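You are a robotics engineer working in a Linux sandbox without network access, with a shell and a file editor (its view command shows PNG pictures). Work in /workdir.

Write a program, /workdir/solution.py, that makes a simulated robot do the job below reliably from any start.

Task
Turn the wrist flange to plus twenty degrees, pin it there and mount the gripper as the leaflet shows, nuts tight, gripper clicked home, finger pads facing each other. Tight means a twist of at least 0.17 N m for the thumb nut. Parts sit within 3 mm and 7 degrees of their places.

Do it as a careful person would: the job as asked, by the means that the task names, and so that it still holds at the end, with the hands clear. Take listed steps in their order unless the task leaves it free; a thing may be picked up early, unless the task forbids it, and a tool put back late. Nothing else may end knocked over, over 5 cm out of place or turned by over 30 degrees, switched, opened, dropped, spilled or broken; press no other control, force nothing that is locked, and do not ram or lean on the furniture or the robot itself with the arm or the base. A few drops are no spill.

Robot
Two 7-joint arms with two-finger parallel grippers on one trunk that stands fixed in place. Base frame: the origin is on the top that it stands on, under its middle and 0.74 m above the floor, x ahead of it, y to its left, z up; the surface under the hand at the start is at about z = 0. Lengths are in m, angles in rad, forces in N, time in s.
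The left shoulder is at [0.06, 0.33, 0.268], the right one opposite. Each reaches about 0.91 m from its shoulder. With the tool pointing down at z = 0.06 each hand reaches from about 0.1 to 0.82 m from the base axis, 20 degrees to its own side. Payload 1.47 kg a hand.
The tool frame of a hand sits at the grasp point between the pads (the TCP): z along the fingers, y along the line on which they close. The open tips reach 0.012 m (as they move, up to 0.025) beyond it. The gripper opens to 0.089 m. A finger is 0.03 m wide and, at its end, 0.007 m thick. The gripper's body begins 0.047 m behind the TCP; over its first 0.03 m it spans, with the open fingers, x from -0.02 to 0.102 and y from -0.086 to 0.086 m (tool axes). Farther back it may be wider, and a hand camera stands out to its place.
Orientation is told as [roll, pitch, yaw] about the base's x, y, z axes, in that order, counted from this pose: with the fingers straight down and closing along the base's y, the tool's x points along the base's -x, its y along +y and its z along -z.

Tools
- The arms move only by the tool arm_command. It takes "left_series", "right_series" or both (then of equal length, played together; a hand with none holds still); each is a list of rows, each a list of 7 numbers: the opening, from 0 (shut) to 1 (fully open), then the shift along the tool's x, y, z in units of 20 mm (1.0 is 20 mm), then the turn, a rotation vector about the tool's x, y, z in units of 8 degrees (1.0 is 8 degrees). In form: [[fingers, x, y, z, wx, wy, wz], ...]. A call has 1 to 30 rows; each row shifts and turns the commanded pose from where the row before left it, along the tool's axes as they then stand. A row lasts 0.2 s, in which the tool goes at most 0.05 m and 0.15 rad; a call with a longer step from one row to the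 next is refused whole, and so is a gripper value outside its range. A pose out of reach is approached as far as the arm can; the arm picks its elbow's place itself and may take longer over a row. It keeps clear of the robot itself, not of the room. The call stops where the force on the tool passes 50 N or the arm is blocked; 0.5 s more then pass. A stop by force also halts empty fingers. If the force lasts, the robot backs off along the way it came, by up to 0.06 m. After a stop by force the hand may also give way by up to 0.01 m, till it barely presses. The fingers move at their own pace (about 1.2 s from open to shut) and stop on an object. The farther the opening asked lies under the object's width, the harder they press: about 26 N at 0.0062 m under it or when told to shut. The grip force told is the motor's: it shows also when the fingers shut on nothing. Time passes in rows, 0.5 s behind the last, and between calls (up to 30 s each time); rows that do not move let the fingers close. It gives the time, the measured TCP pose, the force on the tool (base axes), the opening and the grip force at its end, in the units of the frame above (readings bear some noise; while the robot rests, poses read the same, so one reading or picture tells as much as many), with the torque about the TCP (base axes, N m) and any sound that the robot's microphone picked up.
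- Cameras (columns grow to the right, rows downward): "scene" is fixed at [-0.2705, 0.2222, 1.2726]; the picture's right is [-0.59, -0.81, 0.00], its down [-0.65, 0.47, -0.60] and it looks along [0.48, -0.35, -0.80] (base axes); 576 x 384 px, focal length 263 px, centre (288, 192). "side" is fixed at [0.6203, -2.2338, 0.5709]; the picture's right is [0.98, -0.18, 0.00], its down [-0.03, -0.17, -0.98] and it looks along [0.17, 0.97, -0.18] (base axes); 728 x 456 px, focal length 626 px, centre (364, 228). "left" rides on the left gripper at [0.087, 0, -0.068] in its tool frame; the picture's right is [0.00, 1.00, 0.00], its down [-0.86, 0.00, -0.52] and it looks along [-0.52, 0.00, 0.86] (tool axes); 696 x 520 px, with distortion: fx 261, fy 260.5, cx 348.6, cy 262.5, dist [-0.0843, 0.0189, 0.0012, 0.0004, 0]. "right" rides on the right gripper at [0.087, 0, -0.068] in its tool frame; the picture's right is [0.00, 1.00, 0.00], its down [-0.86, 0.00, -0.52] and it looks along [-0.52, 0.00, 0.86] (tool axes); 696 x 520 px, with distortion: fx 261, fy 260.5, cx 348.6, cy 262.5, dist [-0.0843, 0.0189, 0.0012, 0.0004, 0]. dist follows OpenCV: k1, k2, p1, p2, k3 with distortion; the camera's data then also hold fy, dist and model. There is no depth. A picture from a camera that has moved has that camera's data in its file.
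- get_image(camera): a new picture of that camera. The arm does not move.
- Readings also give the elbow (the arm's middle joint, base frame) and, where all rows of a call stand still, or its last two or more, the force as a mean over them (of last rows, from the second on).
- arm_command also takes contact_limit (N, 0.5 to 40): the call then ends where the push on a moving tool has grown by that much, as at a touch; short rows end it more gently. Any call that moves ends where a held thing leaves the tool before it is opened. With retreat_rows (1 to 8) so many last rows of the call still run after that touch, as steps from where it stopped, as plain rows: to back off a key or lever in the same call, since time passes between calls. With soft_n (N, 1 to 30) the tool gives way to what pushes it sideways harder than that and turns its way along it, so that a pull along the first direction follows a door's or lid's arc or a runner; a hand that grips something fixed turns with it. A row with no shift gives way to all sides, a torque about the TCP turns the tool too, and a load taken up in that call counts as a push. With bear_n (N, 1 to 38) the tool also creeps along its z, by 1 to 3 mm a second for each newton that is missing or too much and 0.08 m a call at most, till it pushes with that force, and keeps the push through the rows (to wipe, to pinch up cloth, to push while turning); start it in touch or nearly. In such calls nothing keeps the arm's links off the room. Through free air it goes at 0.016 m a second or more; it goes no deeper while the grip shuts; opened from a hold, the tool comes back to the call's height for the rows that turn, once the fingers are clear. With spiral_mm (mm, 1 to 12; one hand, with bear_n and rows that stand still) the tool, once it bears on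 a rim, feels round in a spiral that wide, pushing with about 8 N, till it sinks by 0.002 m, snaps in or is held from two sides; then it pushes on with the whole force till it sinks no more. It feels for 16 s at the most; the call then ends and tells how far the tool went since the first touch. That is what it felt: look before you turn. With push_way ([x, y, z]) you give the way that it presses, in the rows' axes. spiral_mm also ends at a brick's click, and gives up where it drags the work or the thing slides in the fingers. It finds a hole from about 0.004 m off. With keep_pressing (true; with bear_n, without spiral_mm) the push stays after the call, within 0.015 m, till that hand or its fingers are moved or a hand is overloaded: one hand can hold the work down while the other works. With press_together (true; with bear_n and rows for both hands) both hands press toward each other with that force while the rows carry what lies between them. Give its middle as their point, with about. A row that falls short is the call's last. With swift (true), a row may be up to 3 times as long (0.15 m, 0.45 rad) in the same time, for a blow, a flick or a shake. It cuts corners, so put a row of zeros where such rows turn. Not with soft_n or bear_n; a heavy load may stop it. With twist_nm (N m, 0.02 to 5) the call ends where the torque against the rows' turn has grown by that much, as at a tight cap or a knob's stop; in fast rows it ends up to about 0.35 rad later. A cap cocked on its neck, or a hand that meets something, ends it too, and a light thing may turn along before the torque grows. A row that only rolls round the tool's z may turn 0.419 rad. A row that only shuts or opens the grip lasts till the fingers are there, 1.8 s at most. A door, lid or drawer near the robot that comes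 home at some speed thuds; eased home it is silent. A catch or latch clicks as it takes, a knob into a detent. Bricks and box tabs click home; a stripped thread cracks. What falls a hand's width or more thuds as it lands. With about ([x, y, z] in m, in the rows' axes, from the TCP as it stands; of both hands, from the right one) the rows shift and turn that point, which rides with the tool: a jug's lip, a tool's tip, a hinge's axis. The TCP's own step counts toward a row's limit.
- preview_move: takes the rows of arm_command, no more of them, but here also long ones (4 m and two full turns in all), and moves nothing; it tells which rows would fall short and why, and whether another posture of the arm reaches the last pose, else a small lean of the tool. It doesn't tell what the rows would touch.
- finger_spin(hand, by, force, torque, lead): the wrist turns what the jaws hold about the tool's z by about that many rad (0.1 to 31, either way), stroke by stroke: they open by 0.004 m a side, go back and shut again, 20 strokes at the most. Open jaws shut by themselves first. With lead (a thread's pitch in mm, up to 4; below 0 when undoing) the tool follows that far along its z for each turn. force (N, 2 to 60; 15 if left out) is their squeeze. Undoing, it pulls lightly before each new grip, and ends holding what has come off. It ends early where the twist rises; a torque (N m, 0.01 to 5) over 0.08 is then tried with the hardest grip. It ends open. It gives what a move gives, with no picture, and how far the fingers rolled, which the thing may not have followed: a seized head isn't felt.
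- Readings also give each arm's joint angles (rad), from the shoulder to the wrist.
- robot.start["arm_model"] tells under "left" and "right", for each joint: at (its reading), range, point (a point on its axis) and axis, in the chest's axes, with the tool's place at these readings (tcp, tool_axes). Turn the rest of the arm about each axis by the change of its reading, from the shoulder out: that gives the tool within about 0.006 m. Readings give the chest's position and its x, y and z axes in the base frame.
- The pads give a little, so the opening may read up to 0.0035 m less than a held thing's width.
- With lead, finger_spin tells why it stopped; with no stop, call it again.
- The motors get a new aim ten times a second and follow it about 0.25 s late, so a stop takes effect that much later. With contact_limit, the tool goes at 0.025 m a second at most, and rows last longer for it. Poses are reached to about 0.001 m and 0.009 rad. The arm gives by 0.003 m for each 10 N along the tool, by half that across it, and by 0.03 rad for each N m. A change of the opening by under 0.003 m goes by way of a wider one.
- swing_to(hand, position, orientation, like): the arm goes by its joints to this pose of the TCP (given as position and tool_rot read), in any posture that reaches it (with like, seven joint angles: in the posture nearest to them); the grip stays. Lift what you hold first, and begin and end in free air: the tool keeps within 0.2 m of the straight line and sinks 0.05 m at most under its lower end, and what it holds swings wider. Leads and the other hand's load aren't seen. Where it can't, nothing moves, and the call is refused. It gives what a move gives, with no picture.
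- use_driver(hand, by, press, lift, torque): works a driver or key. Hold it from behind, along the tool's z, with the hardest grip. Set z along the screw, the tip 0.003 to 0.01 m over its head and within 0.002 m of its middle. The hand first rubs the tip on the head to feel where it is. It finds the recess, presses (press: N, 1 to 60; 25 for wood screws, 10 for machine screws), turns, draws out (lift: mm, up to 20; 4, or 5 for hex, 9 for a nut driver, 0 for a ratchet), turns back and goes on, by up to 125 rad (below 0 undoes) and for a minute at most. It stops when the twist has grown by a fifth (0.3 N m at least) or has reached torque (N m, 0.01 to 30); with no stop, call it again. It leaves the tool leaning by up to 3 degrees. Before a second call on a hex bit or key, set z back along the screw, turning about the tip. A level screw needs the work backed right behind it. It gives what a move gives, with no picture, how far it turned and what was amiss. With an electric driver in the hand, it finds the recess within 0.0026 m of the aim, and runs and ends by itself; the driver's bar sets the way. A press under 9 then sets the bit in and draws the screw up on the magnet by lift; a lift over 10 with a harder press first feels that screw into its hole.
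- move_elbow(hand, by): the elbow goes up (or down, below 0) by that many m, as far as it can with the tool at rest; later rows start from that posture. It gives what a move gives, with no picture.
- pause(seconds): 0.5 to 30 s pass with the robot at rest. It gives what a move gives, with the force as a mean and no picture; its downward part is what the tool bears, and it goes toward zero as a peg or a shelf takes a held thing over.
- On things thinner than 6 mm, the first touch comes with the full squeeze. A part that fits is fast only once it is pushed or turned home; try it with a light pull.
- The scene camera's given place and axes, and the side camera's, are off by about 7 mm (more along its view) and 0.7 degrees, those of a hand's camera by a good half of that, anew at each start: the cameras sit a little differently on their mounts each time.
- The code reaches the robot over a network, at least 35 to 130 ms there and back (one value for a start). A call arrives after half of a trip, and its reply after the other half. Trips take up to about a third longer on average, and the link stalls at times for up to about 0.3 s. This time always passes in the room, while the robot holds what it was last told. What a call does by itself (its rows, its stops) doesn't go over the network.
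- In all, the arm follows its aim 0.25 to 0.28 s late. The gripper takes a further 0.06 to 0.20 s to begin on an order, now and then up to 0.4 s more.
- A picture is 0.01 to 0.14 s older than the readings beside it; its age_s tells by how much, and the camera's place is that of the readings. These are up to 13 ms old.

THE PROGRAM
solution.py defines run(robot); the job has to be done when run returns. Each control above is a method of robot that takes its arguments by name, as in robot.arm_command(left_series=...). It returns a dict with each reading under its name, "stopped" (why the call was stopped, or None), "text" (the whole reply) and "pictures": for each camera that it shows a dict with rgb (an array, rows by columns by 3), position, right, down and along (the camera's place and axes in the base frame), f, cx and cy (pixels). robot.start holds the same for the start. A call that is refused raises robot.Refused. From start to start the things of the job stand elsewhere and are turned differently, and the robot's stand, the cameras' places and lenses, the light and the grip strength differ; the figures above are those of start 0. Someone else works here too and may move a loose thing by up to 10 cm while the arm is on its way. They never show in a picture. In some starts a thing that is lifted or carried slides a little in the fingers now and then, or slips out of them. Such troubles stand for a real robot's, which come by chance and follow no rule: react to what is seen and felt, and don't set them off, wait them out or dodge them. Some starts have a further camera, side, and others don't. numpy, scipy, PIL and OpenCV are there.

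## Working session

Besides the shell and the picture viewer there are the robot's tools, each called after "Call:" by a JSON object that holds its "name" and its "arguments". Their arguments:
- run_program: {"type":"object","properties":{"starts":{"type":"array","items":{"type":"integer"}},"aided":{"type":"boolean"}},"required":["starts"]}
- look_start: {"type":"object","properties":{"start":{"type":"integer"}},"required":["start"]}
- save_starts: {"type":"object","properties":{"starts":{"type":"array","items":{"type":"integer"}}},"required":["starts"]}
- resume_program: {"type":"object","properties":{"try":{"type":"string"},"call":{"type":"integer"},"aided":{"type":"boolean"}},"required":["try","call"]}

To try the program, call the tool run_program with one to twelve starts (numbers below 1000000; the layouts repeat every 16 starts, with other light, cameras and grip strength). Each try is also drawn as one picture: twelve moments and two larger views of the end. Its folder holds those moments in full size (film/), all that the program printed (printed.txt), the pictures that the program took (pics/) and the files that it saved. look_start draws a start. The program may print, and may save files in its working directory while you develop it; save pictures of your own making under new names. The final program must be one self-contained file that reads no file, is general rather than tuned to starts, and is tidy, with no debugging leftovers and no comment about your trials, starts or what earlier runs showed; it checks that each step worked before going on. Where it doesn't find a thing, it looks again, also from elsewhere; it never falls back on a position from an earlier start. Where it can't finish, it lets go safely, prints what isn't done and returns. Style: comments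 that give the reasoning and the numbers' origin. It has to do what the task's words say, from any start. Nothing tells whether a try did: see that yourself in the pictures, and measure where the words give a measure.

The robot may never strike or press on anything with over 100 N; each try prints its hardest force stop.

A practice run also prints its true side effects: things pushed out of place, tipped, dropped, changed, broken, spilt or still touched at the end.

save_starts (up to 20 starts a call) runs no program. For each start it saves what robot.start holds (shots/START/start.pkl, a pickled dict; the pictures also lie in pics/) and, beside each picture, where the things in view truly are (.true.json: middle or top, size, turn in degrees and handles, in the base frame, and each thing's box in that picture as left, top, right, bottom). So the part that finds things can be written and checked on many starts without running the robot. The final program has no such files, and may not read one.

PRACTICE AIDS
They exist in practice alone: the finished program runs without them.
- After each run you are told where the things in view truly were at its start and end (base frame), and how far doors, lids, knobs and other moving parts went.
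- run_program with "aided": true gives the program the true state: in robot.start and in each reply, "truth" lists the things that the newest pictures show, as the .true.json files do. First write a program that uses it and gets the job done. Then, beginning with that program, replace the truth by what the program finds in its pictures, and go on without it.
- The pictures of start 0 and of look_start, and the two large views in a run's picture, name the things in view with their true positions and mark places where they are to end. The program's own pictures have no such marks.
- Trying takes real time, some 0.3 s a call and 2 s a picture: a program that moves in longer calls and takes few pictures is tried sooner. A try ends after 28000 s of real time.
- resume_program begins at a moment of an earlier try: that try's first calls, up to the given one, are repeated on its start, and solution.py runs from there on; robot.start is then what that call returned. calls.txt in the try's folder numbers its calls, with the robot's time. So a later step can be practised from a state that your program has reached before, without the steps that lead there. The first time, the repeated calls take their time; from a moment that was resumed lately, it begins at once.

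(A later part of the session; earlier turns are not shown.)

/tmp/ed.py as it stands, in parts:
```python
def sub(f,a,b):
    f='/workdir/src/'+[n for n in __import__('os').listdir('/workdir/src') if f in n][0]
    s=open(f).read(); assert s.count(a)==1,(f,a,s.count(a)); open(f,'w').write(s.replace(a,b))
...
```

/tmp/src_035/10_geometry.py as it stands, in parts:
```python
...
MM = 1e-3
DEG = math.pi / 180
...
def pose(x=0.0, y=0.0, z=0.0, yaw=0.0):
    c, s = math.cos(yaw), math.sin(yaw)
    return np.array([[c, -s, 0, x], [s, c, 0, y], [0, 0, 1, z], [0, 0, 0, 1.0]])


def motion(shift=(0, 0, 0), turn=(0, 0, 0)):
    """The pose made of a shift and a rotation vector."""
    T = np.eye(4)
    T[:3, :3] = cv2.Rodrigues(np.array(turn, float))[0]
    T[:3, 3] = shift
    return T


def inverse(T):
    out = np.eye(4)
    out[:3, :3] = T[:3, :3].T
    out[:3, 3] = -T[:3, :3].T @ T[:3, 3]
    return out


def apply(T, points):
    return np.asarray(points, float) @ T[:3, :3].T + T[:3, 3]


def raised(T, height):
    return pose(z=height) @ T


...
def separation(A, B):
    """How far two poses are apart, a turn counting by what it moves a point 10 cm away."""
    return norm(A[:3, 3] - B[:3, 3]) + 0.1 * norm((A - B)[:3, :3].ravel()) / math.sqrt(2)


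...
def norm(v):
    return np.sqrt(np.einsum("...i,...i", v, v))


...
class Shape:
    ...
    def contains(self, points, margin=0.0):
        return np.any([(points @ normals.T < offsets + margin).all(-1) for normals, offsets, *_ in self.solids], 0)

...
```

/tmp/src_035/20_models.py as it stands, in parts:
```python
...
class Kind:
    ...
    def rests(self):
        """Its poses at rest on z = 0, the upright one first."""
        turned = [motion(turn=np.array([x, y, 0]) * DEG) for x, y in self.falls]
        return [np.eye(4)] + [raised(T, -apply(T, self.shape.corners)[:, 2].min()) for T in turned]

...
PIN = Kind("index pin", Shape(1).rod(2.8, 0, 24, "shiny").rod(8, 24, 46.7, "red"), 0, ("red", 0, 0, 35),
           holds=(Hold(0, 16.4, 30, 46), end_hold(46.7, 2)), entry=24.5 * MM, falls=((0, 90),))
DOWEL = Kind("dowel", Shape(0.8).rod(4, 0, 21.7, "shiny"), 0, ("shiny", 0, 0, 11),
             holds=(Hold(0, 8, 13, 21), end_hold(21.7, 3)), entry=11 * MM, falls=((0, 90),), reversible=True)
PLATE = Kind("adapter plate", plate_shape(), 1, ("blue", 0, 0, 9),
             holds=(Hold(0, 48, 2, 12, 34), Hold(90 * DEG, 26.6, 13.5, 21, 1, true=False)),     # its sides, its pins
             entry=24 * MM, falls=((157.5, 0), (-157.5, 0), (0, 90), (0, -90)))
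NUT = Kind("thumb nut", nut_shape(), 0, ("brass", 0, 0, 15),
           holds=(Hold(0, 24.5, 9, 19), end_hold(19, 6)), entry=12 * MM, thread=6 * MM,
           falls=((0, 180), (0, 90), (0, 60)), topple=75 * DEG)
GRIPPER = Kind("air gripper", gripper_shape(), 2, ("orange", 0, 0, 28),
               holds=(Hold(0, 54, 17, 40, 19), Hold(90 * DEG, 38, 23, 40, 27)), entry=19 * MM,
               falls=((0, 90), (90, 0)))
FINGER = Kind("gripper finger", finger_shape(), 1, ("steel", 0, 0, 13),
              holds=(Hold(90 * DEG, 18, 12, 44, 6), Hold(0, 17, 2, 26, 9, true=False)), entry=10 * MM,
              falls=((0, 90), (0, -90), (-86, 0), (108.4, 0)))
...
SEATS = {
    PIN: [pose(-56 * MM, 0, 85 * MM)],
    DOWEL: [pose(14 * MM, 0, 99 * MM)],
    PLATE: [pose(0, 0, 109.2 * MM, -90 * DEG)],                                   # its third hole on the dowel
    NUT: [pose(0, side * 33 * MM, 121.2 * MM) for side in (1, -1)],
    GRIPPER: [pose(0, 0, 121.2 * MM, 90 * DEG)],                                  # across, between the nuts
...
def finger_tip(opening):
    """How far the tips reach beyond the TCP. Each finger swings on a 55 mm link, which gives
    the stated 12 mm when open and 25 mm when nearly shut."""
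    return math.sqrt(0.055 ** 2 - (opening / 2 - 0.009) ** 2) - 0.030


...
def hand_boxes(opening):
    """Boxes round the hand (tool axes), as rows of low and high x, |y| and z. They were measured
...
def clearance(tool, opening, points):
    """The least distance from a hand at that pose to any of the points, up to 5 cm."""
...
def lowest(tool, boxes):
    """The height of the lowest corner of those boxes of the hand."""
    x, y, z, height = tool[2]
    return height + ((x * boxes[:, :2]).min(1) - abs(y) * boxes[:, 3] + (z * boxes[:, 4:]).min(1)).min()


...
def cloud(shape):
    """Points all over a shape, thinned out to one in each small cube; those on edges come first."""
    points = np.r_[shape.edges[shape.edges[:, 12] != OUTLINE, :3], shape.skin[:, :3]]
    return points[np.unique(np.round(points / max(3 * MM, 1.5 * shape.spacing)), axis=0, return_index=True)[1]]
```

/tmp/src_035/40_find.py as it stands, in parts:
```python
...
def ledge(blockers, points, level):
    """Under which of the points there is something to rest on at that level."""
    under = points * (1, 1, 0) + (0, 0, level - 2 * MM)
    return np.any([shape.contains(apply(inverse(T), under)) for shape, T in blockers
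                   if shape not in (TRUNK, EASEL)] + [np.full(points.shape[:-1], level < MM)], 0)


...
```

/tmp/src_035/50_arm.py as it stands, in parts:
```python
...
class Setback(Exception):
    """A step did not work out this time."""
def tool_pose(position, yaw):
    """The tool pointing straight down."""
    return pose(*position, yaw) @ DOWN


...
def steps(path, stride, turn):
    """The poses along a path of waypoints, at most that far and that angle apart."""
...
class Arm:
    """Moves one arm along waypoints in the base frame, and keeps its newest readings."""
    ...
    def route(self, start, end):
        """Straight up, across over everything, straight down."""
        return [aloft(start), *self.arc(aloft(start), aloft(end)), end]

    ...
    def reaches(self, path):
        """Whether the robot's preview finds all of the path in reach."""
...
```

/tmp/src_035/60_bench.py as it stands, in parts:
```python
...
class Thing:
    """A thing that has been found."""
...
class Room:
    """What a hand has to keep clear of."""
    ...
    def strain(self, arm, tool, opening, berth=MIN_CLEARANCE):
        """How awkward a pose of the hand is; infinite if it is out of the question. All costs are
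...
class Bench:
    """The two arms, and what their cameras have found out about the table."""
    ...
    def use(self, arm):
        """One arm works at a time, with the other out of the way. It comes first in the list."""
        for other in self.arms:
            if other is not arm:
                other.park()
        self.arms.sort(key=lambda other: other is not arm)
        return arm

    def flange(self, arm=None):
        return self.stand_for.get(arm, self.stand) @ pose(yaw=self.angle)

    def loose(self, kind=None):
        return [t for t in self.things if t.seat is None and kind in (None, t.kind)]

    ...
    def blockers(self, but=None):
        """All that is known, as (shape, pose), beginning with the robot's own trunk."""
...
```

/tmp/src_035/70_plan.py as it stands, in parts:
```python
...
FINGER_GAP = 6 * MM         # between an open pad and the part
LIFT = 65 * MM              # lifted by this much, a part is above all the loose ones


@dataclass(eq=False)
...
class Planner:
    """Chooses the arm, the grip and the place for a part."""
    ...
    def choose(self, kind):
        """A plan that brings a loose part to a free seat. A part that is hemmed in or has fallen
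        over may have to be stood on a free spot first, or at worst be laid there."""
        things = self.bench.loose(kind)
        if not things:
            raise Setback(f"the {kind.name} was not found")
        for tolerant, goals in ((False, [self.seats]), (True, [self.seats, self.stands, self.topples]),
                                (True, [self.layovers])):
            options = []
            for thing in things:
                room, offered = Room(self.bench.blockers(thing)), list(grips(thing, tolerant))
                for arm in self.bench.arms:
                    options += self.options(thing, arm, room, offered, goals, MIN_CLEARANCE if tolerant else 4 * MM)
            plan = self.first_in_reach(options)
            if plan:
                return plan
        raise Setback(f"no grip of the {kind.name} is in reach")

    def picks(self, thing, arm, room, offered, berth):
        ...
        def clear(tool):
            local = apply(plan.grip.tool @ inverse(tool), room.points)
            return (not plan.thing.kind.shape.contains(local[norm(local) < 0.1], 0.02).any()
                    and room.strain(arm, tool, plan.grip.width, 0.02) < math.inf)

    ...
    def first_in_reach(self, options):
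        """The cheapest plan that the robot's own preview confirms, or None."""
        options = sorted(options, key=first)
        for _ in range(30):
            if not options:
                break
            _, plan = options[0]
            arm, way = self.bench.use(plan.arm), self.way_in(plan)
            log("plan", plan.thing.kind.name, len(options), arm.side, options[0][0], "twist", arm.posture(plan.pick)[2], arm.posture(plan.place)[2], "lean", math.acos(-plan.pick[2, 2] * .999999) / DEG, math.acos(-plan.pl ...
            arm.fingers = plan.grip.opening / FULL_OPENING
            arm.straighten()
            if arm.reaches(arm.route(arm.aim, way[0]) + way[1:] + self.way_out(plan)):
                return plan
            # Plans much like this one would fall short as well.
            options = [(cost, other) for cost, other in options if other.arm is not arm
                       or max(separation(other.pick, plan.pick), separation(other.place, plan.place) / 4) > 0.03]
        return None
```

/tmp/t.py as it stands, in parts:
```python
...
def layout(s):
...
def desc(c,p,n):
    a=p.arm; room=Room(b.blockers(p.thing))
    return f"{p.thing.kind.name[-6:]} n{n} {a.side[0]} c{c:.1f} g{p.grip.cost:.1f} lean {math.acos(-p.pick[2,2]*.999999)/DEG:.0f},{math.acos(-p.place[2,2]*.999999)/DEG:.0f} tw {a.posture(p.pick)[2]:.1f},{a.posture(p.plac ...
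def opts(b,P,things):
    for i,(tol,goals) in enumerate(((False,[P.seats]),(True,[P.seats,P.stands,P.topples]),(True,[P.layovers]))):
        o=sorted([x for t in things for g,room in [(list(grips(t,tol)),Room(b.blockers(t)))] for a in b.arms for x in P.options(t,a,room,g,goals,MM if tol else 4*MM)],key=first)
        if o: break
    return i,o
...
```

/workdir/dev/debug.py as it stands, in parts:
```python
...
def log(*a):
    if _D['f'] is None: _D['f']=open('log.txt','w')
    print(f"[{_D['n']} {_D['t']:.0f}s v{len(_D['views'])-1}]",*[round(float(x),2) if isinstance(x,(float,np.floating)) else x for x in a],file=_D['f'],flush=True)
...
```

View /workdir/v/a.png

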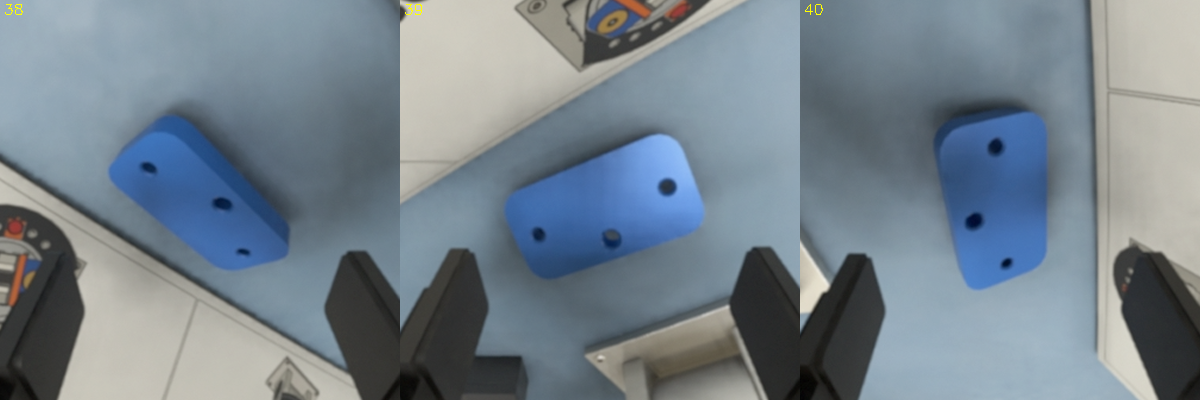

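```bash
cd /workdir && for f in $(grep -l "left the tool" runs/*/log.txt); do grep -E "left the tool;|examine|DROP " $f | grep -v SETBACK | awk -v f=$f '/left the tool/{p=1;next} p&&/examine/{print f, $0; p=0}' | cut -c6-190; done
cat > /tmp/mc2.py <<'E'
import sys; A=sys.argv[1:]; sys.argv=['x','lib']
exec(open('/tmp/t.py').read())
cv2.setNumThreads(1)
def case(seed):
    rng=np.random.default_rng(1000+seed); s=int(rng.integers(16)); b=layout(s)
    kind=[PIN,DOWEL,NUT,FINGER,NUT,FINGER,PLATE,GRIPPER][seed%8]
    for k,seats in SEATS.items():
        if k is kind: break
        for t,seat in zip(b.loose(k),seats): t.seat=seat; t.pose=b.flange()@seat
    if not b.loose(kind): b.things.append(Thing(kind,pose(.3,.2)))
    ts=b.loose(kind); t=ts[int(rng.integers(len(ts)))]; bl=b.blockers(t); p0=t.pose[:2,3]
    while True:
        ri=int(rng.integers(0 if kind in(PLATE,NUT,GRIPPER) else 1,len(kind.rests)))
        if kind is PLATE and ri>2: continue
        rest=kind.rests[ri]
        p=p0+rng.uniform(0,.8)*(b.stand[:2,3]-p0)+rng.normal(0,.04,2)
        level=.008*(abs(p-b.stand[:2,3])<(.056,.07)).all()
        T=pose(*p,level,rng.uniform(0,6.3))@pose(*-apply(rest,kind.middle)[:2])@rest
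        pts=apply(T,cloud(kind.shape))+(0,0,.0003)
        if not any(sh.contains(apply(inverse(U),pts)).any() for sh,U in bl): break
    t.pose=T; return b,t,f'{seed} L{s} {(b.stand[:2,3]*100).round()} {kind.name[-6:]} r{ri} z{level*1000:.0f} {(p/MM).round()} {((p-b.stand[:2,3])/MM).round()}'
if A[0]!='lib':
  for seed in map(int,A):
    b,t,d=case(seed); t0=time.time(); tol,o=opts(b,Planner(b),[t])
    print(d,tol,(desc(*o[0],len(o))[7:]+(' SLANT' if any(o[0][1].slant) else '')) if o else 'NONE','%.0fs'%(time.time()-t0),flush=True)
E
export OMP_NUM_THREADS=1 OPENBLAS_NUM_THREADS=1; (python3 /tmp/mc2.py $(seq 0 79) > /tmp/mc2_a.txt 2>&1 &) ; (python3 /tmp/mc2.py $(seq 80 159) > /tmp/mc2_b.txt 2>&1 &); sleep 570; wc -l /tmp/mc2_?.txt
```

```text
017_start35/log.txt [130 360s v36] examine dowel [0.45, 0] [306.41 165.31  22.  ] [0. 0. 1.] true None
017_start41/log.txt [153 332s v40] examine adapter plate [0.82, 0.48, 0.47, 0.21, 0.21] [383.98 150.22   0.  ] [0. 0. 1.] true None
017_start48/log.txt [149 356s v40] examine adapter plate [0.84, 0.54, 0.54, 0.32, 0.31] [ 99.27 182.45   0.  ] [0. 0. 1.] true None
017_start48/log.txt [225 554s v58] examine thumb nut [0.78, 0.48, 0.53, 0.59] [ 205.9  -118.68    0.  ] [0. 0. 1.] true None
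020_start1/log.txt [195 357s v59] examine adapter plate [0.8, 0.45, 0.46, 0.18, 0.2] [372.15 224.27   0.  ] [0. 0. 1.] true [-0.2 -0.3  0.5] y-0 t0
020_start1/log.txt [262 480s v79] examine thumb nut [0.47, 0.78, 0.51, 0.63, 0.44] [ 395.19 -127.78   19.  ] [-0.  0. -1.] true [-0.2 -0.2  0.5] y0 t180
021_start44/log.txt [211 346s v40] examine adapter plate [0.84, 0.46, 0.48, 0.23, 0.21, 0.13] [353.56 300.01   0.  ] [0. 0. 1.] true None
021_start44/log.txt [400 1000s v75] examine gripper finger [0.65, 0.34, 0.35, 0.33, 0.31, 0.26, 0.27] [ 287.83 -205.56    0.  ] [0. 0. 1.] true None
021_start50/log.txt [275 898s v65] examine air gripper [0.75, 0.28, 0.33, 0.2] [ 278.7  -273.21    0.  ] [0. 0. 1.] true None
021_start51/log.txt [236 791s v52] examine air gripper [0.71, 0.3, 0.31] [ 250.9  -194.22    0.  ] [0. 0. 1.] true None
021_start51/log.txt [301 926s v69] examine gripper finger [0.66, 0.31, 0.3, 0.32, 0.32] [ 381.12 -171.52    0.  ] [0. 0. 1.] true None
023_start57/log.txt [141 292s v40] examine adapter plate [0.77, 0.54, 0.56, 0.24, 0.24, 0.16, 0.49, 0.5] [354.77 108.92   0.  ] [0. 0. 1.] true None
023_start57/log.txt [266 702s v66] examine thumb nut [0.53, 0.79, 0.53, 0.57, 0.43, 0.46] [ 260.23 -247.97   19.  ] [-0.  0. -1.] true None
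023_start60/log.txt [94 183s v32] examine index pin [0.64, 0.84, 0.66] [171.15  -1.67   8.  ] [-1.  0.  0.] true None
035_start66/log.txt [144 294s v40] examine adapter plate [0.49, 0.86, 0.83, 0.2, 0.2, 0.69] [455.74 102.11  20.28] [ 0.    0.38 -0.92] true None
   52 /tmp/mc2_a.txt
   53 /tmp/mc2_b.txt
  105 total
```

```bash
cd /workdir && cat src/30_view.py src/40_find.py; sleep 280; wc -l /tmp/mc2_?.txt
```

```text
# --------------------------------------------------------------------------------------------
# Pictures, and fitting shapes to their edges
# --------------------------------------------------------------------------------------------

def sample(image, pixels):
    """Bilinear values of an image at an array of (column, row) places."""
    flat = pixels.reshape(-1, 2).astype(np.float32)
    rows = -(-len(flat) // 1024)                # remap takes no map longer than 32767 a side
    grid = np.zeros((max(rows, 1) * 1024, 2), np.float32)
    grid[:len(flat)] = flat
    values = cv2.remap(image, grid.reshape(-1, 1024, 2), None, cv2.INTER_LINEAR,
                       borderMode=cv2.BORDER_REPLICATE)
    return values.reshape(len(grid), -1)[:len(flat)].reshape(pixels.shape[:-1] + image.shape[2:])


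class Mount:
    """A hand camera's place on its tool: as the robot tells it, and how far that is off."""

    def __init__(self):
        self.readings = []
        self.told = np.eye(4)
        self.error = np.eye(4)

    def note(self, camera_in_tool):
        """The tool's angles read noisier than the camera's, so their relation is averaged."""
        self.readings.append(camera_in_tool)
        self.told = np.mean(self.readings, 0)
        self.told[:3, :3] = Rotation.from_matrix(self.told[:3, :3]).as_matrix()


class View:
    """One picture of a hand camera."""

    def __init__(self, picture, mount, tool, opening):
        self.mount, self.opening = mount, opening
        axes = np.c_[picture["right"], picture["down"], picture["along"]]
        self.told = motion(picture["position"], Rotation.from_matrix(axes).as_rotvec())
        mount.note(inverse(tool) @ self.told)
        self.focal = np.array([picture["f"], picture.get("fy", picture["f"])])
        self.centre = np.array([picture["cx"], picture["cy"]]) - 0.5      # counted from pixel middles
        self.distortion = picture.get("dist", np.zeros(5))
        self.raw = np.asarray(picture["rgb"], np.uint8)
        self.size = np.array(self.raw.shape[1::-1])
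        self.hand = hand_outline(opening)
        self.before = None      # an earlier picture from about the same place, if there is one
        self.parts = []         # in such a one, the loose parts as (shape, pose)

    @property
    def camera(self):
        return self.told @ self.mount.error

    @property
    def tool(self):
        return self.told @ inverse(self.mount.told)

    def pixels(self, local):
        """Where points given in the camera's axes show (OpenCV's lens model)."""
        k1, k2, p1, p2, k3 = self.distortion
        depth = np.maximum(local[..., 2], 1e-3)
        x, y = local[..., 0] / depth, local[..., 1] / depth
        r2 = x * x + y * y
        gain = 1 + r2 * (k1 + r2 * (k2 + r2 * k3))
        return np.stack([x * gain + 2 * p1 * x * y + p2 * (r2 + 2 * x * x),
                         y * gain + 2 * p2 * x * y + p1 * (r2 + 2 * y * y)], -1) * self.focal + self.centre

    def project(self, points):
        return self.pixels(apply(inverse(self.camera), points))

    def sees(self, points, blockers=(), margin=1.5 * MM):
        """Which points lie in the picture, behind neither the hand nor a (shape, pose) given."""
        at = self.project(points)
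        seen = ((at > 4) & (at < self.size - 5)).all(-1)
        for shape, T in [(self.hand, self.tool), *blockers]:
            back = inverse(T)
            seen[seen] = ~shape.hides(apply(back, points[seen]), apply(back, self.camera[:3, 3]), margin)
        return seen


def window(view, pixels):
    """The piece of the picture round those pixels, wide enough to filter, and their places in it."""
    flat = pixels.reshape(-1, 2)
    low = np.clip(flat.min(0, initial=math.inf) - 6, 0, view.size - 8).astype(int)
    high = np.clip(flat.max(0, initial=0) + 8, low + 8, view.size).astype(int)
    return view.raw[low[1]:high[1], low[0]:high[0]].astype(np.float32), pixels - low


def slopes(image):
    """A smoothed picture and its slopes across and down. The root evens out dark and bright edges;
    it is scaled to keep the slopes of mid grey."""
    tone = cv2.GaussianBlur(np.sqrt(image + 30) * 24, (0, 0), 0.8)
    return tone, cv2.Sobel(tone, -1, 1, 0) / 8, cv2.Sobel(tone, -1, 0, 1) / 8


def edge_strength(view, pixels, normals, looks):
    """How clearly the picture shows, at each pixel, an edge that runs square to its normal."""
    image, pixels = window(view, pixels)
    tone, across, down = slopes(image)
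    nx, ny = normals[..., :1], normals[..., 1:]
    gx, gy = sample(across, pixels), sample(down, pixels)
    strength = (norm(gx * nx + gy * ny) - 0.5 * norm(gy * nx - gx * ny)) / math.sqrt(3)
    if (looks > STEP).any():
        xx, xy, yy = (sample(cv2.Sobel(tone, -1, *order), pixels) / 4 for order in ((2, 0), (1, 1), (0, 2)))
        bend = (xx * nx * nx + 2 * xy * nx * ny + yy * ny * ny).mean(-1)
        strength = np.where(looks == DARK_LINE, bend, np.where(looks == BRIGHT_LINE, -bend, strength))
    return strength


def edges_in_view(view, shape, T, blockers=()):
    """A posed shape's visible edge points: in its own axes, as pixels, their normals and looks."""
    points, directions, looks = shape.edges_seen_from(apply(inverse(T), view.camera[:3, 3]))
    seen = view.sees(apply(T, points), blockers)
    points, directions = points[seen], directions[seen]
    pixels = view.project(apply(T, points))
    along = unit(view.project(apply(T, points + 0.1 * MM * directions)) - pixels)
    return points, pixels, along[:, ::-1] * (1, -1), looks[seen]


FAINT_EDGE = 2.0    # grey levels per pixel: above the grain, below a steel edge against the table


def nearest_edges(view, pixels, normals, looks, reach):
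    """Offset along each normal to the likeliest edge within reach, and a trust from 0 to 1."""
    steps = np.arange(-reach - 0.5, reach + 0.75, 0.5)
    profile = edge_strength(view, pixels[:, None] + steps[:, None] * normals[:, None],
                            normals[:, None], looks[:, None])
    before, here, after = profile[:, :-2], profile[:, 1:-1], profile[:, 2:]
    peaks = np.where((here >= before) & (here > after), np.maximum(here - FAINT_EDGE / 2, 0), 0)
    best = np.arange(len(pixels)), (np.sqrt(peaks) * np.exp(-(steps[1:-1] / reach) ** 2)).argmax(1)
    curve = np.minimum(before[best] - 2 * here[best] + after[best], -1e-6)
    vertex = np.clip(0.25 * (before[best] - after[best]) / curve, -0.5, 0.5)     # of the parabola through the peak
    offsets = steps[1:-1][best[1]] + vertex
    return offsets, peaks[best] ** 2 / (peaks[best] ** 2 + FAINT_EDGE ** 2)


def fit(scene, spread, reaches=(6, 4, 3, 2, 1.5, 1.5)):
    """Fit parameters to picture edges by robust Gauss-Newton steps with a shrinking search.

    scene(x) lists (view, shape, pose, blockers); x starts at zero and is expected within spread
    of it; the reaches of the search are in pixels. Returns x and the share of the shapes' visible
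    edges that the pictures confirm.
    """
    spread = np.asarray(spread, float)
    x, support = np.zeros(len(spread)), 0.0
    for reach in reaches:
        matches, offsets, trusts = [], [], []
        for view, shape, T, blockers in scene(x):
            points, pixels, normals, looks = edges_in_view(view, shape, T, blockers)
            offset, trust = nearest_edges(view, pixels, normals, looks, reach)
            matches.append((points, pixels, normals))
            offsets.append(offset)
            trusts.append(trust)
        offsets, trusts = np.concatenate(offsets), np.concatenate(trusts)
        if len(offsets) < 12:
            return x, 0.0
        jacobian = np.array([
            np.concatenate([((view.project(apply(T, points)) - pixels) * normals).sum(1)
                            for (view, _, T, _), (points, pixels, normals) in zip(scene(x + nudge), matches)])
            for nudge in np.diag(spread) * 0.01]).T / 0.01
        step = np.zeros(len(x))
        for _ in range(6):
            weights = trusts / (1 + ((offsets - jacobian @ step) / (0.3 * reach)) ** 2)
            step = np.linalg.solve((jacobian.T * weights) @ jacobian + np.eye(len(x)),
                                   (jacobian.T * weights) @ offsets - x / spread)
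        x = x + step * spread
        support = np.mean(trusts * np.exp(-(offsets - jacobian @ step) ** 2 / 2))
    scene(x)
    return x, float(support)


# --------------------------------------------------------------------------------------------
# Finding things
# --------------------------------------------------------------------------------------------

CELL = 4 * MM
# The table within the arms' reach, as a grid of points.
GROUND = np.stack(np.meshgrid(np.arange(-0.07, 0.76, CELL), np.arange(-0.6, 0.6, CELL), 0, indexing="ij"), -1)[:, :, 0]


def shades(view, pixels):
    """How blue, how green and how light the picture is at those pixels, as logarithms."""
    image, pixels = window(view, pixels)
    red, green, blue = np.moveaxis(np.log(sample(cv2.GaussianBlur(image, (0, 0), 0.8), pixels) + 15), -1, 0)
    return np.stack([blue - red, green - (red + blue) / 2, (red + green + blue) / 3], -1)


@functools.lru_cache(maxsize=20)
def table_shade(view):
    """Of all large faces in view the table is the bluest: paper, steel and floor are warmer."""
    points = GROUND[::4, ::4].reshape(-1, 3)
    found = shades(view, view.project(points[view.sees(points)]))
    return np.median(found[found[:, 0] > np.percentile(found[:, 0], 85) - 0.12], 0)


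def tints(view, pixels):
    """Shades measured against the table's, which takes out the camera's exposure and colour cast."""
    return shades(view, pixels) - table_shade(view)


def shows(colour, tint):
    """From 0 to 1, how well tints pass for a colour; "any" stands for all but the table's. Each
    threshold spans the gap between the tints of that paint, lit or shaded, and of its neighbours."""
    blue, green, light = np.moveaxis(tint, -1, 0)
    hue = green / np.maximum(-blue, 0.1)    # about -0.35 for red, -0.05 for orange, 0.2 for brass
    if colour == "red":
        return ramp(-blue, 0.35, 0.65) * ramp(-hue, 0.16, 0.26)
    if colour == "orange":
        return ramp(-blue, 0.45, 0.75) * ramp(hue, -0.26, -0.16) * ramp(hue, 0.24, 0.1)
    if colour == "blue":
        return ramp(blue, 0.15, 0.35)
    if colour == "black":
        return ramp(-light, 0.1, 0.55) * ramp(abs(blue + 0.15), 0.5, 0.3)
    foreign = np.max([ramp(abs(blue), 0.07, 0.18), ramp(abs(green), 0.05, 0.12),
                      ramp(-light, 0.4, 0.7), ramp(light, 0.28, 0.45)], 0)
    if colour == "brass":                   # its glare is nearly white
        return np.maximum(ramp(-blue, 0.33, 0.55) * ramp(hue, 0.02, 0.1), 0.6 * foreign * ramp(light, 0.15, 0.4))
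    if colour == "paper":
        return ramp(-blue, 0.12, 0.25) * ramp(light, -0.3, -0.1)
    if colour in ("steel", "shiny"):
        grey = foreign * ramp(abs(blue + 0.2), 0.35, 0.22)
        return grey * ramp(light, -0.9, -0.45) if colour == "steel" else grey
    return foreign


def novelty(view, points):
    """From 0 to 1, how much a picture differs at those points from the earlier one. This tells a
    fallen steel part from the steel of the stand. All counts as new where a loose part was."""
    before = view.before
    if before is None:
        return np.ones(len(points))
    slack = 1.5 * np.array([[0, 0], [1, 0], [0, 1], [-1, 0], [0, -1]])[:, None]     # pixels
    change = tints(view, view.project(points)) - tints(before, before.project(points) + slack)
    return np.where(before.sees(points, before.parts), ramp(norm(change * (2, 2, 1)).min(0), 0.05, 0.2), 1)


def likeness(shape, T, views, blockers, reach=1.5):
    """From 0 to 1, how well the pictures show the shape at that pose, by colours and by edges.
    None if it lies out of their sight."""
    colours, edges = [], []
    for view in views:
        points, paint, facing = shape.skin_seen_from(apply(inverse(T), view.camera[:3, 3]))
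        weights = facing * view.sees(apply(T, points), blockers)
        if weights.sum() > 0.4 * facing.sum():
            tint = tints(view, view.project(apply(T, points)))
            shares = weights / weights.sum() * novelty(view, apply(T, points))
            colours.append(sum(shows(c, tint[paint == c]) @ shares[paint == c] for c in set(paint)))
            offsets, trusts = nearest_edges(view, *edges_in_view(view, shape, T, blockers)[1:], reach)
            edges += list(trusts * np.exp(-(offsets / reach) ** 2))
    return math.sqrt(np.mean(colours) * np.mean(edges)) if edges else None


def slide_to_edges(shape, T, views, blockers, reaches=(5, 4, 3, 2, 1.5, 1.5), turn=10 * DEG):
    """The pose, shifted and turned on what it rests on, that the pictures' edges confirm best."""
    middle = apply(T, shape.corners.mean(0))

    def moved(x):
        return about(middle, pose(x[0], x[1], 0, x[2])) @ T

    x, _ = fit(lambda x: [(view, shape, moved(x), blockers) for view in views], [5 * MM, 5 * MM, turn], reaches)
    return moved(x)


def lean_to_edges(shape, T, views, blockers):
    """The pose that the pictures' edges confirm best if the thing may also be propped up on something."""
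    middle = apply(T, shape.corners.mean(0))

    def moved(x):
        return about(middle, motion(x[:3], x[3:])) @ T

    x, _ = fit(lambda x: [(view, shape, moved(x), blockers) for view in views],
               [4 * MM] * 3 + [10 * DEG] * 3, (9, 9, 6, 6, 4, 3, 2, 1.5, 1.5))
    return moved(x)


def plan_view(views, height, colour, blockers):
    """A map of the level at that height: how consistently the pictures show each cell in the
    colour, and as something other than the table. Only what truly lies there does so in all."""
    points = GROUND + (0, 0, height)
    totals = np.zeros((3, *GROUND.shape[:2]), np.float32)
    for view in views:
        coarse = points[::2, ::2]
        seen = view.sees(coarse.reshape(-1, 3), blockers, 4 * MM).reshape(coarse.shape[:2])
        seen = ndimage.minimum_filter(seen.repeat(2, 0).repeat(2, 1), 2, origin=-1)[:len(points), :points.shape[1]]
        tint = tints(view, view.project(points[seen]))
        totals[:, seen] += [shows("any", tint) * novelty(view, points[seen]), shows(colour, tint), np.ones(len(tint))]
    occupied, coloured = totals[:2] / (totals[2] + 0.7)     # a cell that few pictures show counts for less
    return occupied ** 2 * coloured


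def edge_maps(view):
    """For eight directions, whether an edge runs that way within a pixel or two (0 to 255)."""
    _, across, down = slopes(view.raw.astype(np.float32))
    maps = []
    for angle in np.arange(8) * math.pi / 8:
        c, s = math.cos(angle), math.sin(angle)
        strength = np.maximum(norm(across * c + down * s) - norm(down * c - across * s), 0)
        maps.append(cv2.GaussianBlur(255 * strength ** 2 / (strength ** 2 + 12 * FAINT_EDGE ** 2), (0, 0), 1))
    return np.array(maps, np.uint8)


def rough_likeness(shape, T, shifts, views):
    """A quick likeness, from a few points of the shape, for each of many level shifts of it."""
    colours, edges = np.zeros((2, len(shifts)))
    for view in views:
        def shifted(points):
            at = view.project(apply(T, points)[:, None] + np.eye(3, k=-1) * MM)
            return at[:, :1] + shifts / MM @ (at[:, 1:] - at[:, :1])

        eye = apply(inverse(T), view.camera[:3, 3])
        points, paint, facing = (a[::len(a) // 50 + 1] for a in shape.skin_seen_from(eye))
        tint = tints(view, shifted(points))
        colours += sum(facing[paint == c] @ shows(c, tint[paint == c]) for c in set(paint)) / facing.sum()
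        points, directions, _ = (a[::len(a) // 70 + 1] for a in shape.edges_seen_from(eye))
        along = view.project(apply(T, points + MM * directions)) - view.project(apply(T, points))
        sector = np.round(np.arctan2(along[:, :1], -along[:, 1:]) * 8 / math.pi).astype(int) % 8
        at = np.clip(shifted(points) + 0.5, 0, view.size - 1).astype(int)
        edges += edge_maps(view)[sector, at[..., 1], at[..., 0]].mean(0)
    return colours * edges


def best_pose(kind, rest, place, views, blockers):
    """The likeliest pose, with its likeness, of a thing whose key point is near the place."""
    place = np.r_[place[:2], apply(rest, kind.key_point)[2]]
    views = sorted((view for view in views if view.sees(place[None], blockers)[0]),
                   key=lambda view: norm(view.camera[:3, 3] - place))[:6]
    centred = pose(*-apply(rest, kind.key_point)[:2]) @ rest
    radius = norm(apply(centred, kind.shape.corners)[:, :2]).max()
    span = np.arange(-8, 9) * np.clip(radius / 7, 1.5 * MM, 3 * MM)
    shifts = np.array(list(itertools.product(span, span)))
    # Turns that move the rim by 6 mm at most; a round thing on its end needs only one.
    symmetry = kind.symmetry if abs(rest[2, 2]) > 0.999 else 1
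    guesses = []
    for yaw in np.arange(0, 2 * math.pi / symmetry, min(6 * MM / radius, 15 * DEG)) if symmetry else [0.0]:
        T = pose(*place[:2], 0, yaw) @ centred
        scores = rough_likeness(kind.shape, T, shifts, views)
        guesses.append((scores.max(), pose(*shifts[scores.argmax()]) @ T))
    poses = [slide_to_edges(kind.shape, T, views, blockers) for _, T in sorted(guesses, key=first)[-3:] if views]
    return max([(0, rest)] + [(likeness(kind.shape, T, views, blockers) or 0, T) for T in poses], key=first)


def ledge(blockers, points, level):
    """Under which of the points there is something to rest on at that level."""
    under = points * (1, 1, 0) + (0, 0, level - 2 * MM)
    return np.any([shape.contains(apply(inverse(T), under)) for shape, T in blockers
                   if shape not in (TRUNK, EASEL)] + [np.full(points.shape[:-1], level < MM)], 0)


def candidates(kind, rests, level, views, blockers):
    """Yields (likeness, pose) for the few blobs in the plan view that suit the kind best."""
    rests = [raised(rest, level) for rest in rests]
    height = np.median([apply(rest, kind.key_point)[2] for rest in rests])
    blobs = plan_view(views, height, kind.key[0], blockers)
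    blobs *= ndimage.binary_dilation(ledge(blockers, GROUND, level), iterations=3)
    for shape, T in blockers:
        blobs[shape.contains(apply(inverse(T), GROUND + (0, 0, level + 6 * MM)), 2 * MM)] = 0
    # Streaks and patches longer than the thing, such as the table's rim, are taken off.
    size = 2 * norm(kind.shape.corners - kind.key_point).max()
    cells = round(size / CELL)
    blobs = cv2.GaussianBlur(blobs, (0, 0), 1.2)
    blobs = np.minimum(ndimage.white_tophat(blobs, (1, cells)), ndimage.white_tophat(blobs, (cells, 1)))
    for _ in range(4):
        if blobs.max() < 0.05:
            return
        near = norm(GROUND - GROUND.reshape(-1, 3)[blobs.argmax()]) < 0.8 * size
        own = ndimage.binary_propagation(blobs == blobs.max(), mask=near & (blobs > 0.5 * blobs.max()))
        yield max((best_pose(kind, rest, GROUND[own].mean(0), views, blockers) for rest in rests), key=first)
        blobs[ndimage.binary_dilation(own, iterations=3)] = 0


# Glare and shadows hide some of a thing's colour and edges, which leaves it a likeness of 0.6 to
# 0.9. Clutter matches about half of either at most, the bare table under a third.
DOUBTFUL, LIKELY, CERTAIN = 0.35, 0.5, 0.68


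def search(kind, views, blockers):
    """The pose of one thing of the kind that stands on the table, or None."""
    best = (LIKELY, None)
    for found in candidates(kind, kind.rests[:1], 0, views, blockers):
        log("  candidate", kind.name, found[0], found[1][:3, 3] / MM, yaw_of(found[1]) / DEG, found[1][2, 2])
        best = max(best, found, key=first)
        if best[0] > CERTAIN:
            break
    return best[1]


def find_easel(views, blockers):
    """The easel's pose, from the straight edge, as long as it is wide, where its paper begins."""
    paper = np.sqrt(plan_view(views, 4 * MM, "paper", blockers))
    span = np.arange(-60, 61) * CELL
    patch = np.stack(np.meshgrid(span, span, 0, indexing="ij"), -1)[:, :, 0]
    guesses = []
    for yaw in np.arange(-60, 61) * DEG:
        x, y, _ = np.moveaxis(apply(pose(yaw=-yaw), patch), -1, 0)
        step = cv2.filter2D(paper, -1, np.clip(x / CELL, -1, 1) * np.exp(-(x / 0.02) ** 2) * (abs(y) < 0.21))
        guesses.append((step.max(), pose(*GROUND.reshape(-1, 3)[step.argmax()], yaw)))
    return slide_to_edges(EASEL, max(guesses, key=first)[1], views, blockers, (8, 5, 3), 2 * DEG)
   73 /tmp/mc2_a.txt
   71 /tmp/mc2_b.txt
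  144 total
```

```bash
sleep 30; cat /tmp/mc2_?.txt | grep -E 'NONE|SLANT| n[0-9] ' | cut -c1-170; cat /tmp/mc2_?.txt | wc -l;  cat /tmp/mc2_?.txt | grep -c TABLE
```

```text
0 L3 [23.  1.] ex pin r1 z0 [248. 196.] [ 18. 186.] 0 n8 l c8.6 g2.1 lean 60,30 tw 2.0,-1.2 room 27,5 op28 seat 0s
2 L9 [28.  1.] mb nut r3 z8 [227.   6.] [-53.  -4.] 1 n2 l c13.0 g2.5 lean 38,23 tw -1.2,-0.0 room 0,10 op37 seat SLANT 3s
5 L6 [28. 11.] finger r4 z0 [405.  11.] [125. -99.] 0 n4 r c5.7 g0.8 lean 60,48 tw 1.1,2.0 room 46,10 op30 seat 0s
8 L5 [23.  6.] ex pin r1 z0 [369. 167.] [139. 107.] 0 n2 l c13.4 g1.6 lean 15,75 tw -2.8,-1.2 room 24,2 op28 seat 0s
11 L4 [23.  1.] finger r3 z0 [337.  25.] [107.  15.] 0 n2 r c6.2 g0.6 lean 60,26 tw 1.3,2.0 room 5,11 op30 seat 0s
13 L2 [28. 11.] finger r4 z0 [167. -90.] [-113. -200.] 0 n4 r c6.9 g0.8 lean 60,48 tw -1.8,2.0 room 31,10 op30 seat 0s
15 L9 [28.  1.] ripper r1 z0 [ 109. -231.] [-171. -241.] 0 n4 r c9.4 g0.2 lean 30,60 tw 0.4,1.5 room 4,8 op66 seat 0s
20 L13 [28. -4.] mb nut r3 z0 [ 227. -439.] [ -53. -399.] 1 n5 r c6.7 g1.3 lean 8,68 tw 0.2,-1.6 room 50,3 op37 seat 1s
21 L2 [28. 11.] finger r2 z0 [184.  45.] [-96. -65.] 1 n6 l c10.1 g2.0 lean 23,68 tw -1.9,-2.0 room 11,50 op29 TABLE1.0 h0.0 9s
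22 L13 [28. -4.]  plate r1 z0 [262.  67.] [-18. 107.] 2 n6 r c26.9 g4.8 lean 23,23 tw 0.0,-0.0 room 4,21 op80 TABLE-0.9 h0.0 16s
23 L4 [23.  1.] ripper r1 z0 [361. -23.] [131. -33.] 0 n9 r c4.8 g0.2 lean 45,45 tw 1.4,-1.8 room 23,9 op66 seat 0s
24 L8 [23.  1.] ex pin r1 z0 [403.  -6.] [173. -16.] 0 n8 r c8.7 g1.9 lean 30,60 tw 0.0,1.8 room 26,3 op28 seat 0s
25 L11 [23. -9.] dowel r1 z8 [213. -23.] [-17.  67.] 2 NONE 8s
27 L9 [28.  1.] finger r3 z0 [ 286. -117.] [   6. -127.] 1 n3 r c9.7 g0.7 lean 8,93 tw -0.2,-1.4 room 3,6 op30 seat 9s
39 L8 [23.  1.] ripper r2 z0 [  96. -144.] [-134. -154.] 1 n2 l c13.8 g0.7 lean 0,90 tw -0.8,2.1 room 27,2 op50 seat 5s
40 L4 [23.  1.] ex pin r1 z0 [330.  78.] [100.  68.] 1 n2 r c13.7 g1.6 lean 0,90 tw -1.0,-1.5 room 10,1 op28 seat 9s
44 L4 [23.  1.] mb nut r3 z0 [321.   6.] [91. -4.] 1 n6 l c9.2 g1.3 lean 30,90 tw -1.7,-1.6 room 4,7 op37 seat 6s
46 L0 [28.  1.]  plate r0 z0 [ 28. 172.] [-252.  162.] 0 n6 l c5.1 g0.5 lean 15,15 tw 0.7,-0.2 room 48,3 op60 seat 0s
50 L5 [23.  6.] mb nut r1 z0 [157.  55.] [-73.  -5.] 2 NONE 18s
53 L4 [23.  1.] finger r2 z0 [ 281. -102.] [  51. -112.] 1 n2 l c16.0 g3.0 lean 23,68 tw -0.9,-2.1 room 2,50 op29 TABLE1.0 h0.0 9s
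56 L10 [28.  1.] ex pin r1 z0 [440. 121.] [160. 111.] 0 n8 l c8.3 g1.9 lean 30,60 tw -1.7,-1.1 room 28,3 op28 seat 0s
64 L12 [28.  1.] ex pin r1 z0 [183.  12.] [-97.   2.] 2 n42 r c19.2 g3.3 lean 23,23 tw 1.1,-2.0 room 0,50 op61 TABLE0.0 h0.0 SLANT 29s
66 L15 [28. 11.] mb nut r3 z0 [ 290. -167.] [  10. -277.] 0 n2 r c6.2 g1.2 lean 60,0 tw 1.7,0.6 room 47,7 op37 seat 0s
68 L1 [23.  6.] mb nut r3 z0 [105.  37.] [-125.  -23.] 2 NONE 10s
69 L8 [23.  1.] finger r2 z0 [ 286. -184.] [  56. -194.] 1 n6 r c11.5 g2.4 lean 23,68 tw 2.3,1.9 room 40,44 op29 TABLE1.0 h0.0 10s
71 L11 [23. -9.] ripper r2 z0 [ 218. -293.] [ -12. -203.] 1 n6 r c7.4 g0.8 lean 30,60 tw -2.6,-0.3 room 30,3 op50 seat 7s
72 L12 [28.  1.] ex pin r1 z0 [153.   5.] [-127.   -5.] 1 n1 r c14.4 g2.3 lean 60,30 tw 1.3,1.2 room 0,7 op28 seat SLANT 9s
85 L8 [23.  1.] finger r2 z0 [248. -86.] [ 18. -96.] 1 n3 l c12.1 g2.1 lean 23,68 tw -0.9,-2.1 room 6,50 op29 TABLE1.0 h0.0 9s
87 L7 [23. -9.] ripper r1 z0 [ 223. -257.] [  -7. -167.] 0 n2 r c6.5 g0.3 lean 0,90 tw -0.2,-1.2 room 28,6 op66 seat 0s
88 L1 [23.  6.] ex pin r1 z0 [327. -47.] [  97. -107.] 0 n2 l c12.1 g1.6 lean 15,75 tw -0.4,-1.2 room 13,2 op28 seat 0s
90 L4 [23.  1.] mb nut r3 z0 [344. -11.] [114. -21.] 1 n8 r c7.4 g1.6 lean 8,68 tw -0.9,-2.1 room 6,6 op37 seat 4s
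93 L13 [28. -4.] finger r1 z0 [ 375. -209.] [  95. -169.] 1 n1 r c13.9 g1.8 lean 23,68 tw -0.9,1.9 room 5,17 op29 TABLE1.0 h1.3 5s
95 L0 [28.  1.] ripper r1 z0 [ 220. -145.] [ -60. -155.] 0 n5 r c4.7 g0.2 lean 15,75 tw 1.9,-1.6 room 39,8 op66 seat 0s
96 L8 [23.  1.] ex pin r1 z0 [379.  30.] [149.  20.] 0 n3 r c11.5 g1.6 lean 15,75 tw -0.1,1.7 room 22,3 op28 seat 0s
98 L8 [23.  1.] mb nut r2 z8 [176. -28.] [-54. -38.] 2 n2 l c23.7 g4.5 lean 30,30 tw -1.0,1.4 room 0,50 op41 TABLE0.0 h0.0 SLANT 22s
99 L3 [23.  1.] finger r4 z0 [ 226. -172.] [  -4. -182.] 0 n9 r c7.0 g0.8 lean 60,48 tw 2.7,1.9 room 14,10 op30 seat 0s
106 L4 [23.  1.] mb nut r3 z0 [313. -30.] [ 83. -40.] 2 n9 l c13.0 g2.8 lean 23,23 tw 1.5,0.8 room 5,50 op51 TABLE0.5 h0.0 24s
109 L9 [28.  1.] finger r4 z0 [ 382. -204.] [ 102. -214.] 0 n6 r c5.2 g0.4 lean 15,93 tw 1.1,-1.3 room 31,9 op30 seat 0s
111 L13 [28. -4.] ripper r1 z0 [375. -43.] [95. -3.] 1 n8 l c10.7 g1.5 lean 53,38 tw -1.4,-0.1 room 2,25 op66 seat 11s
112 L3 [23.  1.] ex pin r1 z0 [224. 169.] [ -6. 159.] 1 n6 l c14.3 g1.6 lean 8,83 tw -0.1,-0.8 room 42,2 op28 seat 8s
113 L12 [28.  1.] dowel r1 z0 [312. 103.] [32. 93.] 2 NONE 12s
114 L2 [28. 11.] mb nut r3 z0 [296. -74.] [  16. -184.] 0 n4 r c6.6 g1.2 lean 60,0 tw 1.2,0.6 room 12,7 op37 seat 0s
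116 L3 [23.  1.] mb nut r2 z0 [ 141. -192.] [ -89. -202.] 1 n6 r c10.3 g1.3 lean 15,75 tw 2.0,-1.5 room 7,3 op37 seat 4s
118 L14 [23. -4.]  plate r0 z0 [179. 227.] [-51. 267.] 0 n7 l c5.8 g0.5 lean 15,15 tw -2.5,-0.1 room 18,3 op60 seat 0s
119 L13 [28. -4.] ripper r0 z0 [380. -66.] [100. -26.] 0 n2 r c3.2 g0.2 lean 0,0 tw -0.7,1.0 room 6,12 op66 seat 0s
123 L4 [23.  1.] finger r2 z0 [287. -89.] [ 57. -99.] 1 n6 l c13.0 g2.2 lean 30,60 tw -1.3,-2.0 room 3,50 op29 TABLE1.0 h0.0 7s
125 L9 [28.  1.] finger r1 z0 [ 305. -174.] [  25. -184.] 1 n6 r c9.8 g1.8 lean 30,60 tw -0.2,2.1 room 15,50 op29 TABLE1.0 h0.0 6s
126 L3 [23.  1.]  plate r0 z0 [128.  34.] [-102.   24.] 2 NONE 12s
127 L2 [28. 11.] ripper r2 z0 [253. -81.] [ -27. -191.] 1 n6 l c7.3 g0.8 lean 30,60 tw -0.1,-1.2 room 9,3 op50 seat 7s
128 L9 [28.  1.] ex pin r1 z0 [324. 173.] [ 44. 163.] 1 n8 r c9.8 g1.8 lean 23,68 tw 0.4,1.6 room 6,2 op28 seat 5s
131 L5 [23.  6.] finger r1 z0 [363. -40.] [ 133. -100.] 1 n4 r c10.0 g2.1 lean 23,68 tw 2.1,1.7 room 19,50 op29 TABLE1.0 h0.0 7s
135 L13 [28. -4.] ripper r1 z0 [389. -27.] [109.  13.] 1 n2 r c8.3 g0.4 lean 0,90 tw -0.3,1.8 room 2,7 op66 seat 10s
137 L13 [28. -4.] dowel r1 z8 [326.  12.] [46. 52.] 2 4 l c20.0 g4.1 lean 8,8 tw 1.0,-0.3 room 4,50 op41 TABLE0.0 h0.0 SLANT 34s
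139 L4 [23.  1.] finger r1 z0 [ 284. -235.] [  54. -245.] 1 n7 r c9.2 g1.6 lean 38,53 tw -1.0,-1.9 room 50,39 op29 TABLE1.0 h0.0 6s
141 L11 [23. -9.] finger r1 z0 [ 178. -309.] [ -52. -219.] 1 n8 r c9.2 g1.6 lean 38,53 tw 0.2,2.2 room 29,50 op29 TABLE1.0 h0.0 3s
142 L3 [23.  1.]  plate r0 z0 [96. 97.] [-134.   87.] 0 n3 r c5.4 g0.3 lean 0,0 tw 0.0,0.8 room 10,3 op60 seat 0s
148
61
```

```bash
cd /workdir && cat /tmp/mc2_?.txt | grep NONE; cat > /tmp/e1.py <<'E'
exec(open('/tmp/ed.py').read())
sub('70_','''LIFT = 65 * MM              # lifted by this much, a part is above all the loose ones
''','''LIFT = 65 * MM              # lifted by this much, a part is above all the loose ones
NUDGE = 40 * MM             # a push this long makes room for a finger and its knuckle
''')
sub('70_','''        """A plan that brings a loose part to a free seat. A part that is hemmed in or has fallen
        over may have to be stood on a free spot first, or at worst be laid there."""''','''        """A plan that brings a loose part to a free seat, or None. A part that is hemmed in or has
        fallen over may have to be stood on a free spot first, or at worst be laid there."""''')
sub('70_','''        raise Setback(f"no grip of the {kind.name} is in reach")
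''','''        return None
''')
s=open('/workdir/src/70_plan.py').read()
s+='''
    def slides(self, thing, room):
        """Yields (cost, direction) for the ways in which a part can slide freely; the more room
        it has at the end, the cheaper."""
        part = apply(raised(thing.pose, 2 * MM), cloud(thing.kind.shape))
        walls = room.points[room.points[:, 2] > 0.05, :2]       # what is tall enough to bar the hand's body
        for heading in np.arange(0, 360, 22.5) * DEG:
            way = apply(pose(yaw=heading), (1, 0, 0))
            swept = part + way * np.linspace(NUDGE / 4, NUDGE, 4)[:, None, None]
            if not any(shape.contains(apply(inverse(T), swept), -MM).any() for shape, T in self.bench.blockers(thing)):
                yield -100 * norm(walls - swept[-1].mean(0)[:2]).min(), way

    def nudge(self, thing):
        """The arm and the waypoints by which its shut fingers push a part toward more room: in along
        their own axis, down behind the part, along the table, and out again."""
        room, part = Room(self.bench.blockers(thing)), apply(thing.pose, cloud(thing.kind.shape))
        middle, options = apply(thing.pose, thing.kind.middle), []
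        for (cost, way), yaw, lean, tilt in itertools.product(
                self.slides(thing, room), range(0, 360, 30), range(-40, 41, 20), (-25, 0, 25)):
            tool = tool_pose(middle, yaw * DEG) @ motion(turn=(tilt * DEG, lean * DEG, 0))
            tool = tool @ pose(np.sign(lean) * 10 * MM, 0, 4 * MM - finger_tip(0))      # its lower corner pushes
            tool = raised(tool, thing.level + 2 * MM - lowest(tool, hand_boxes(0)))
            end = pose(*way * NUDGE) @ tool
            while clearance(tool, 0, part) < 2 * MM:
                tool, end = (pose(*way * -3 * MM) @ T for T in (tool, end))
            path = [tool @ pose(z=-0.12), tool, end, end @ pose(z=-0.12)]
            for arm in self.bench.arms:
                if all(room.bare.strain(arm, T, 0) < math.inf for T in [tool, end, *steps(path, 0.02, 1)]):
                    repeats = sum(other is arm and separation(tool, T) < 0.03 for other, T in self.tried)
                    options.append((cost + 2 * repeats + room.bare.strain(arm, tool, 0)
                                    + max(room.strain(arm, T, 0) for T in path[::3]), arm, path))
        for cost, arm, path in sorted(options, key=first)[:30]:
            log("nudge", thing.kind.name, len(options), cost, arm.side, path[1][:3, 2], (path[2] - path[1])[:2, 3] / MM)
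            self.bench.use(arm).fingers = 0.0
            if cost < math.inf and arm.reaches(arm.route(arm.aim, path[0]) + path[1:]):
                self.tried.append((arm, path[1]))
                return arm, path
        raise Setback(f"the {thing.kind.name} lies where the fingers can neither grip nor push it")
'''
open('/workdir/src/70_plan.py','w').write(s)
E
python3 /tmp/e1.py
cat > /tmp/mc3.py <<'E'
import sys; B=sys.argv[1:]
def loadmc(f):
    sys.argv=['x','lib']; exec(open(f).read(),globals()); return case
cases={'a':loadmc('/tmp/mc.py'),'b':loadmc('/tmp/mc2.py')}
def c66(seed):
    b=layout(2)
    for k in (PIN,DOWEL):
        for t,seat in zip(b.loose(k),SEATS[k]): t.seat=seat; t.pose=b.flange()@seat
    t=b.loose(PLATE)[0]; t.pose=pose(.45574+seed*MM,.1021,0,-96*DEG)@PLATE.rests[1]; return b,t,'66'
cases['c']=c66
Arm.reaches=lambda s,p:True; Bench.use=lambda s,a:a
for key in B:
    b,t,d=cases[key[0]](int(key[1:])); P=Planner(b); out=[key[0]+d]
    for n in range(4):
        tol,o=opts(b,P,[t])
        if o: out.append('GRIP%d n%d c%.0f'%(tol,len(o),o[0][0])); break
        t0=time.time(); LOG.clear()
        try: arm,path=P.nudge(t)
        except Setback: out.append('STUCK %.0fs'%(time.time()-t0)); break
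        l=LOG[-1]; out.append('nudge n%d c%.1f %s %s %s %.0fs'%(l[2],l[3],l[4][0],l[5].round(1),l[6].round(),time.time()-t0))
        t.pose=pose(*(path[2]-path[1])[:3,3]*.9)@t.pose
        if not ledge(b.blockers(t),apply(t.pose,t.kind.middle)[None],t.level).any(): t.pose=raised(t.pose,-t.level)
    print(*out,sep=' | ',flush=True)
E
ls /tmp/mc*.txt; grep -h NONE /tmp/mc_*.txt /tmp/mc?.txt 2>/dev/null | cut -c1-80 | sort -n | uniq | head -30
```

```text
25 L11 [23. -9.] dowel r1 z8 [213. -23.] [-17.  67.] 2 NONE 8s
50 L5 [23.  6.] mb nut r1 z0 [157.  55.] [-73.  -5.] 2 NONE 18s
68 L1 [23.  6.] mb nut r3 z0 [105.  37.] [-125.  -23.] 2 NONE 10s
113 L12 [28.  1.] dowel r1 z0 [312. 103.] [32. 93.] 2 NONE 12s
126 L3 [23.  1.]  plate r0 z0 [128.  34.] [-102.   24.] 2 NONE 12s
/tmp/mc2_a.txt
/tmp/mc2_b.txt
```

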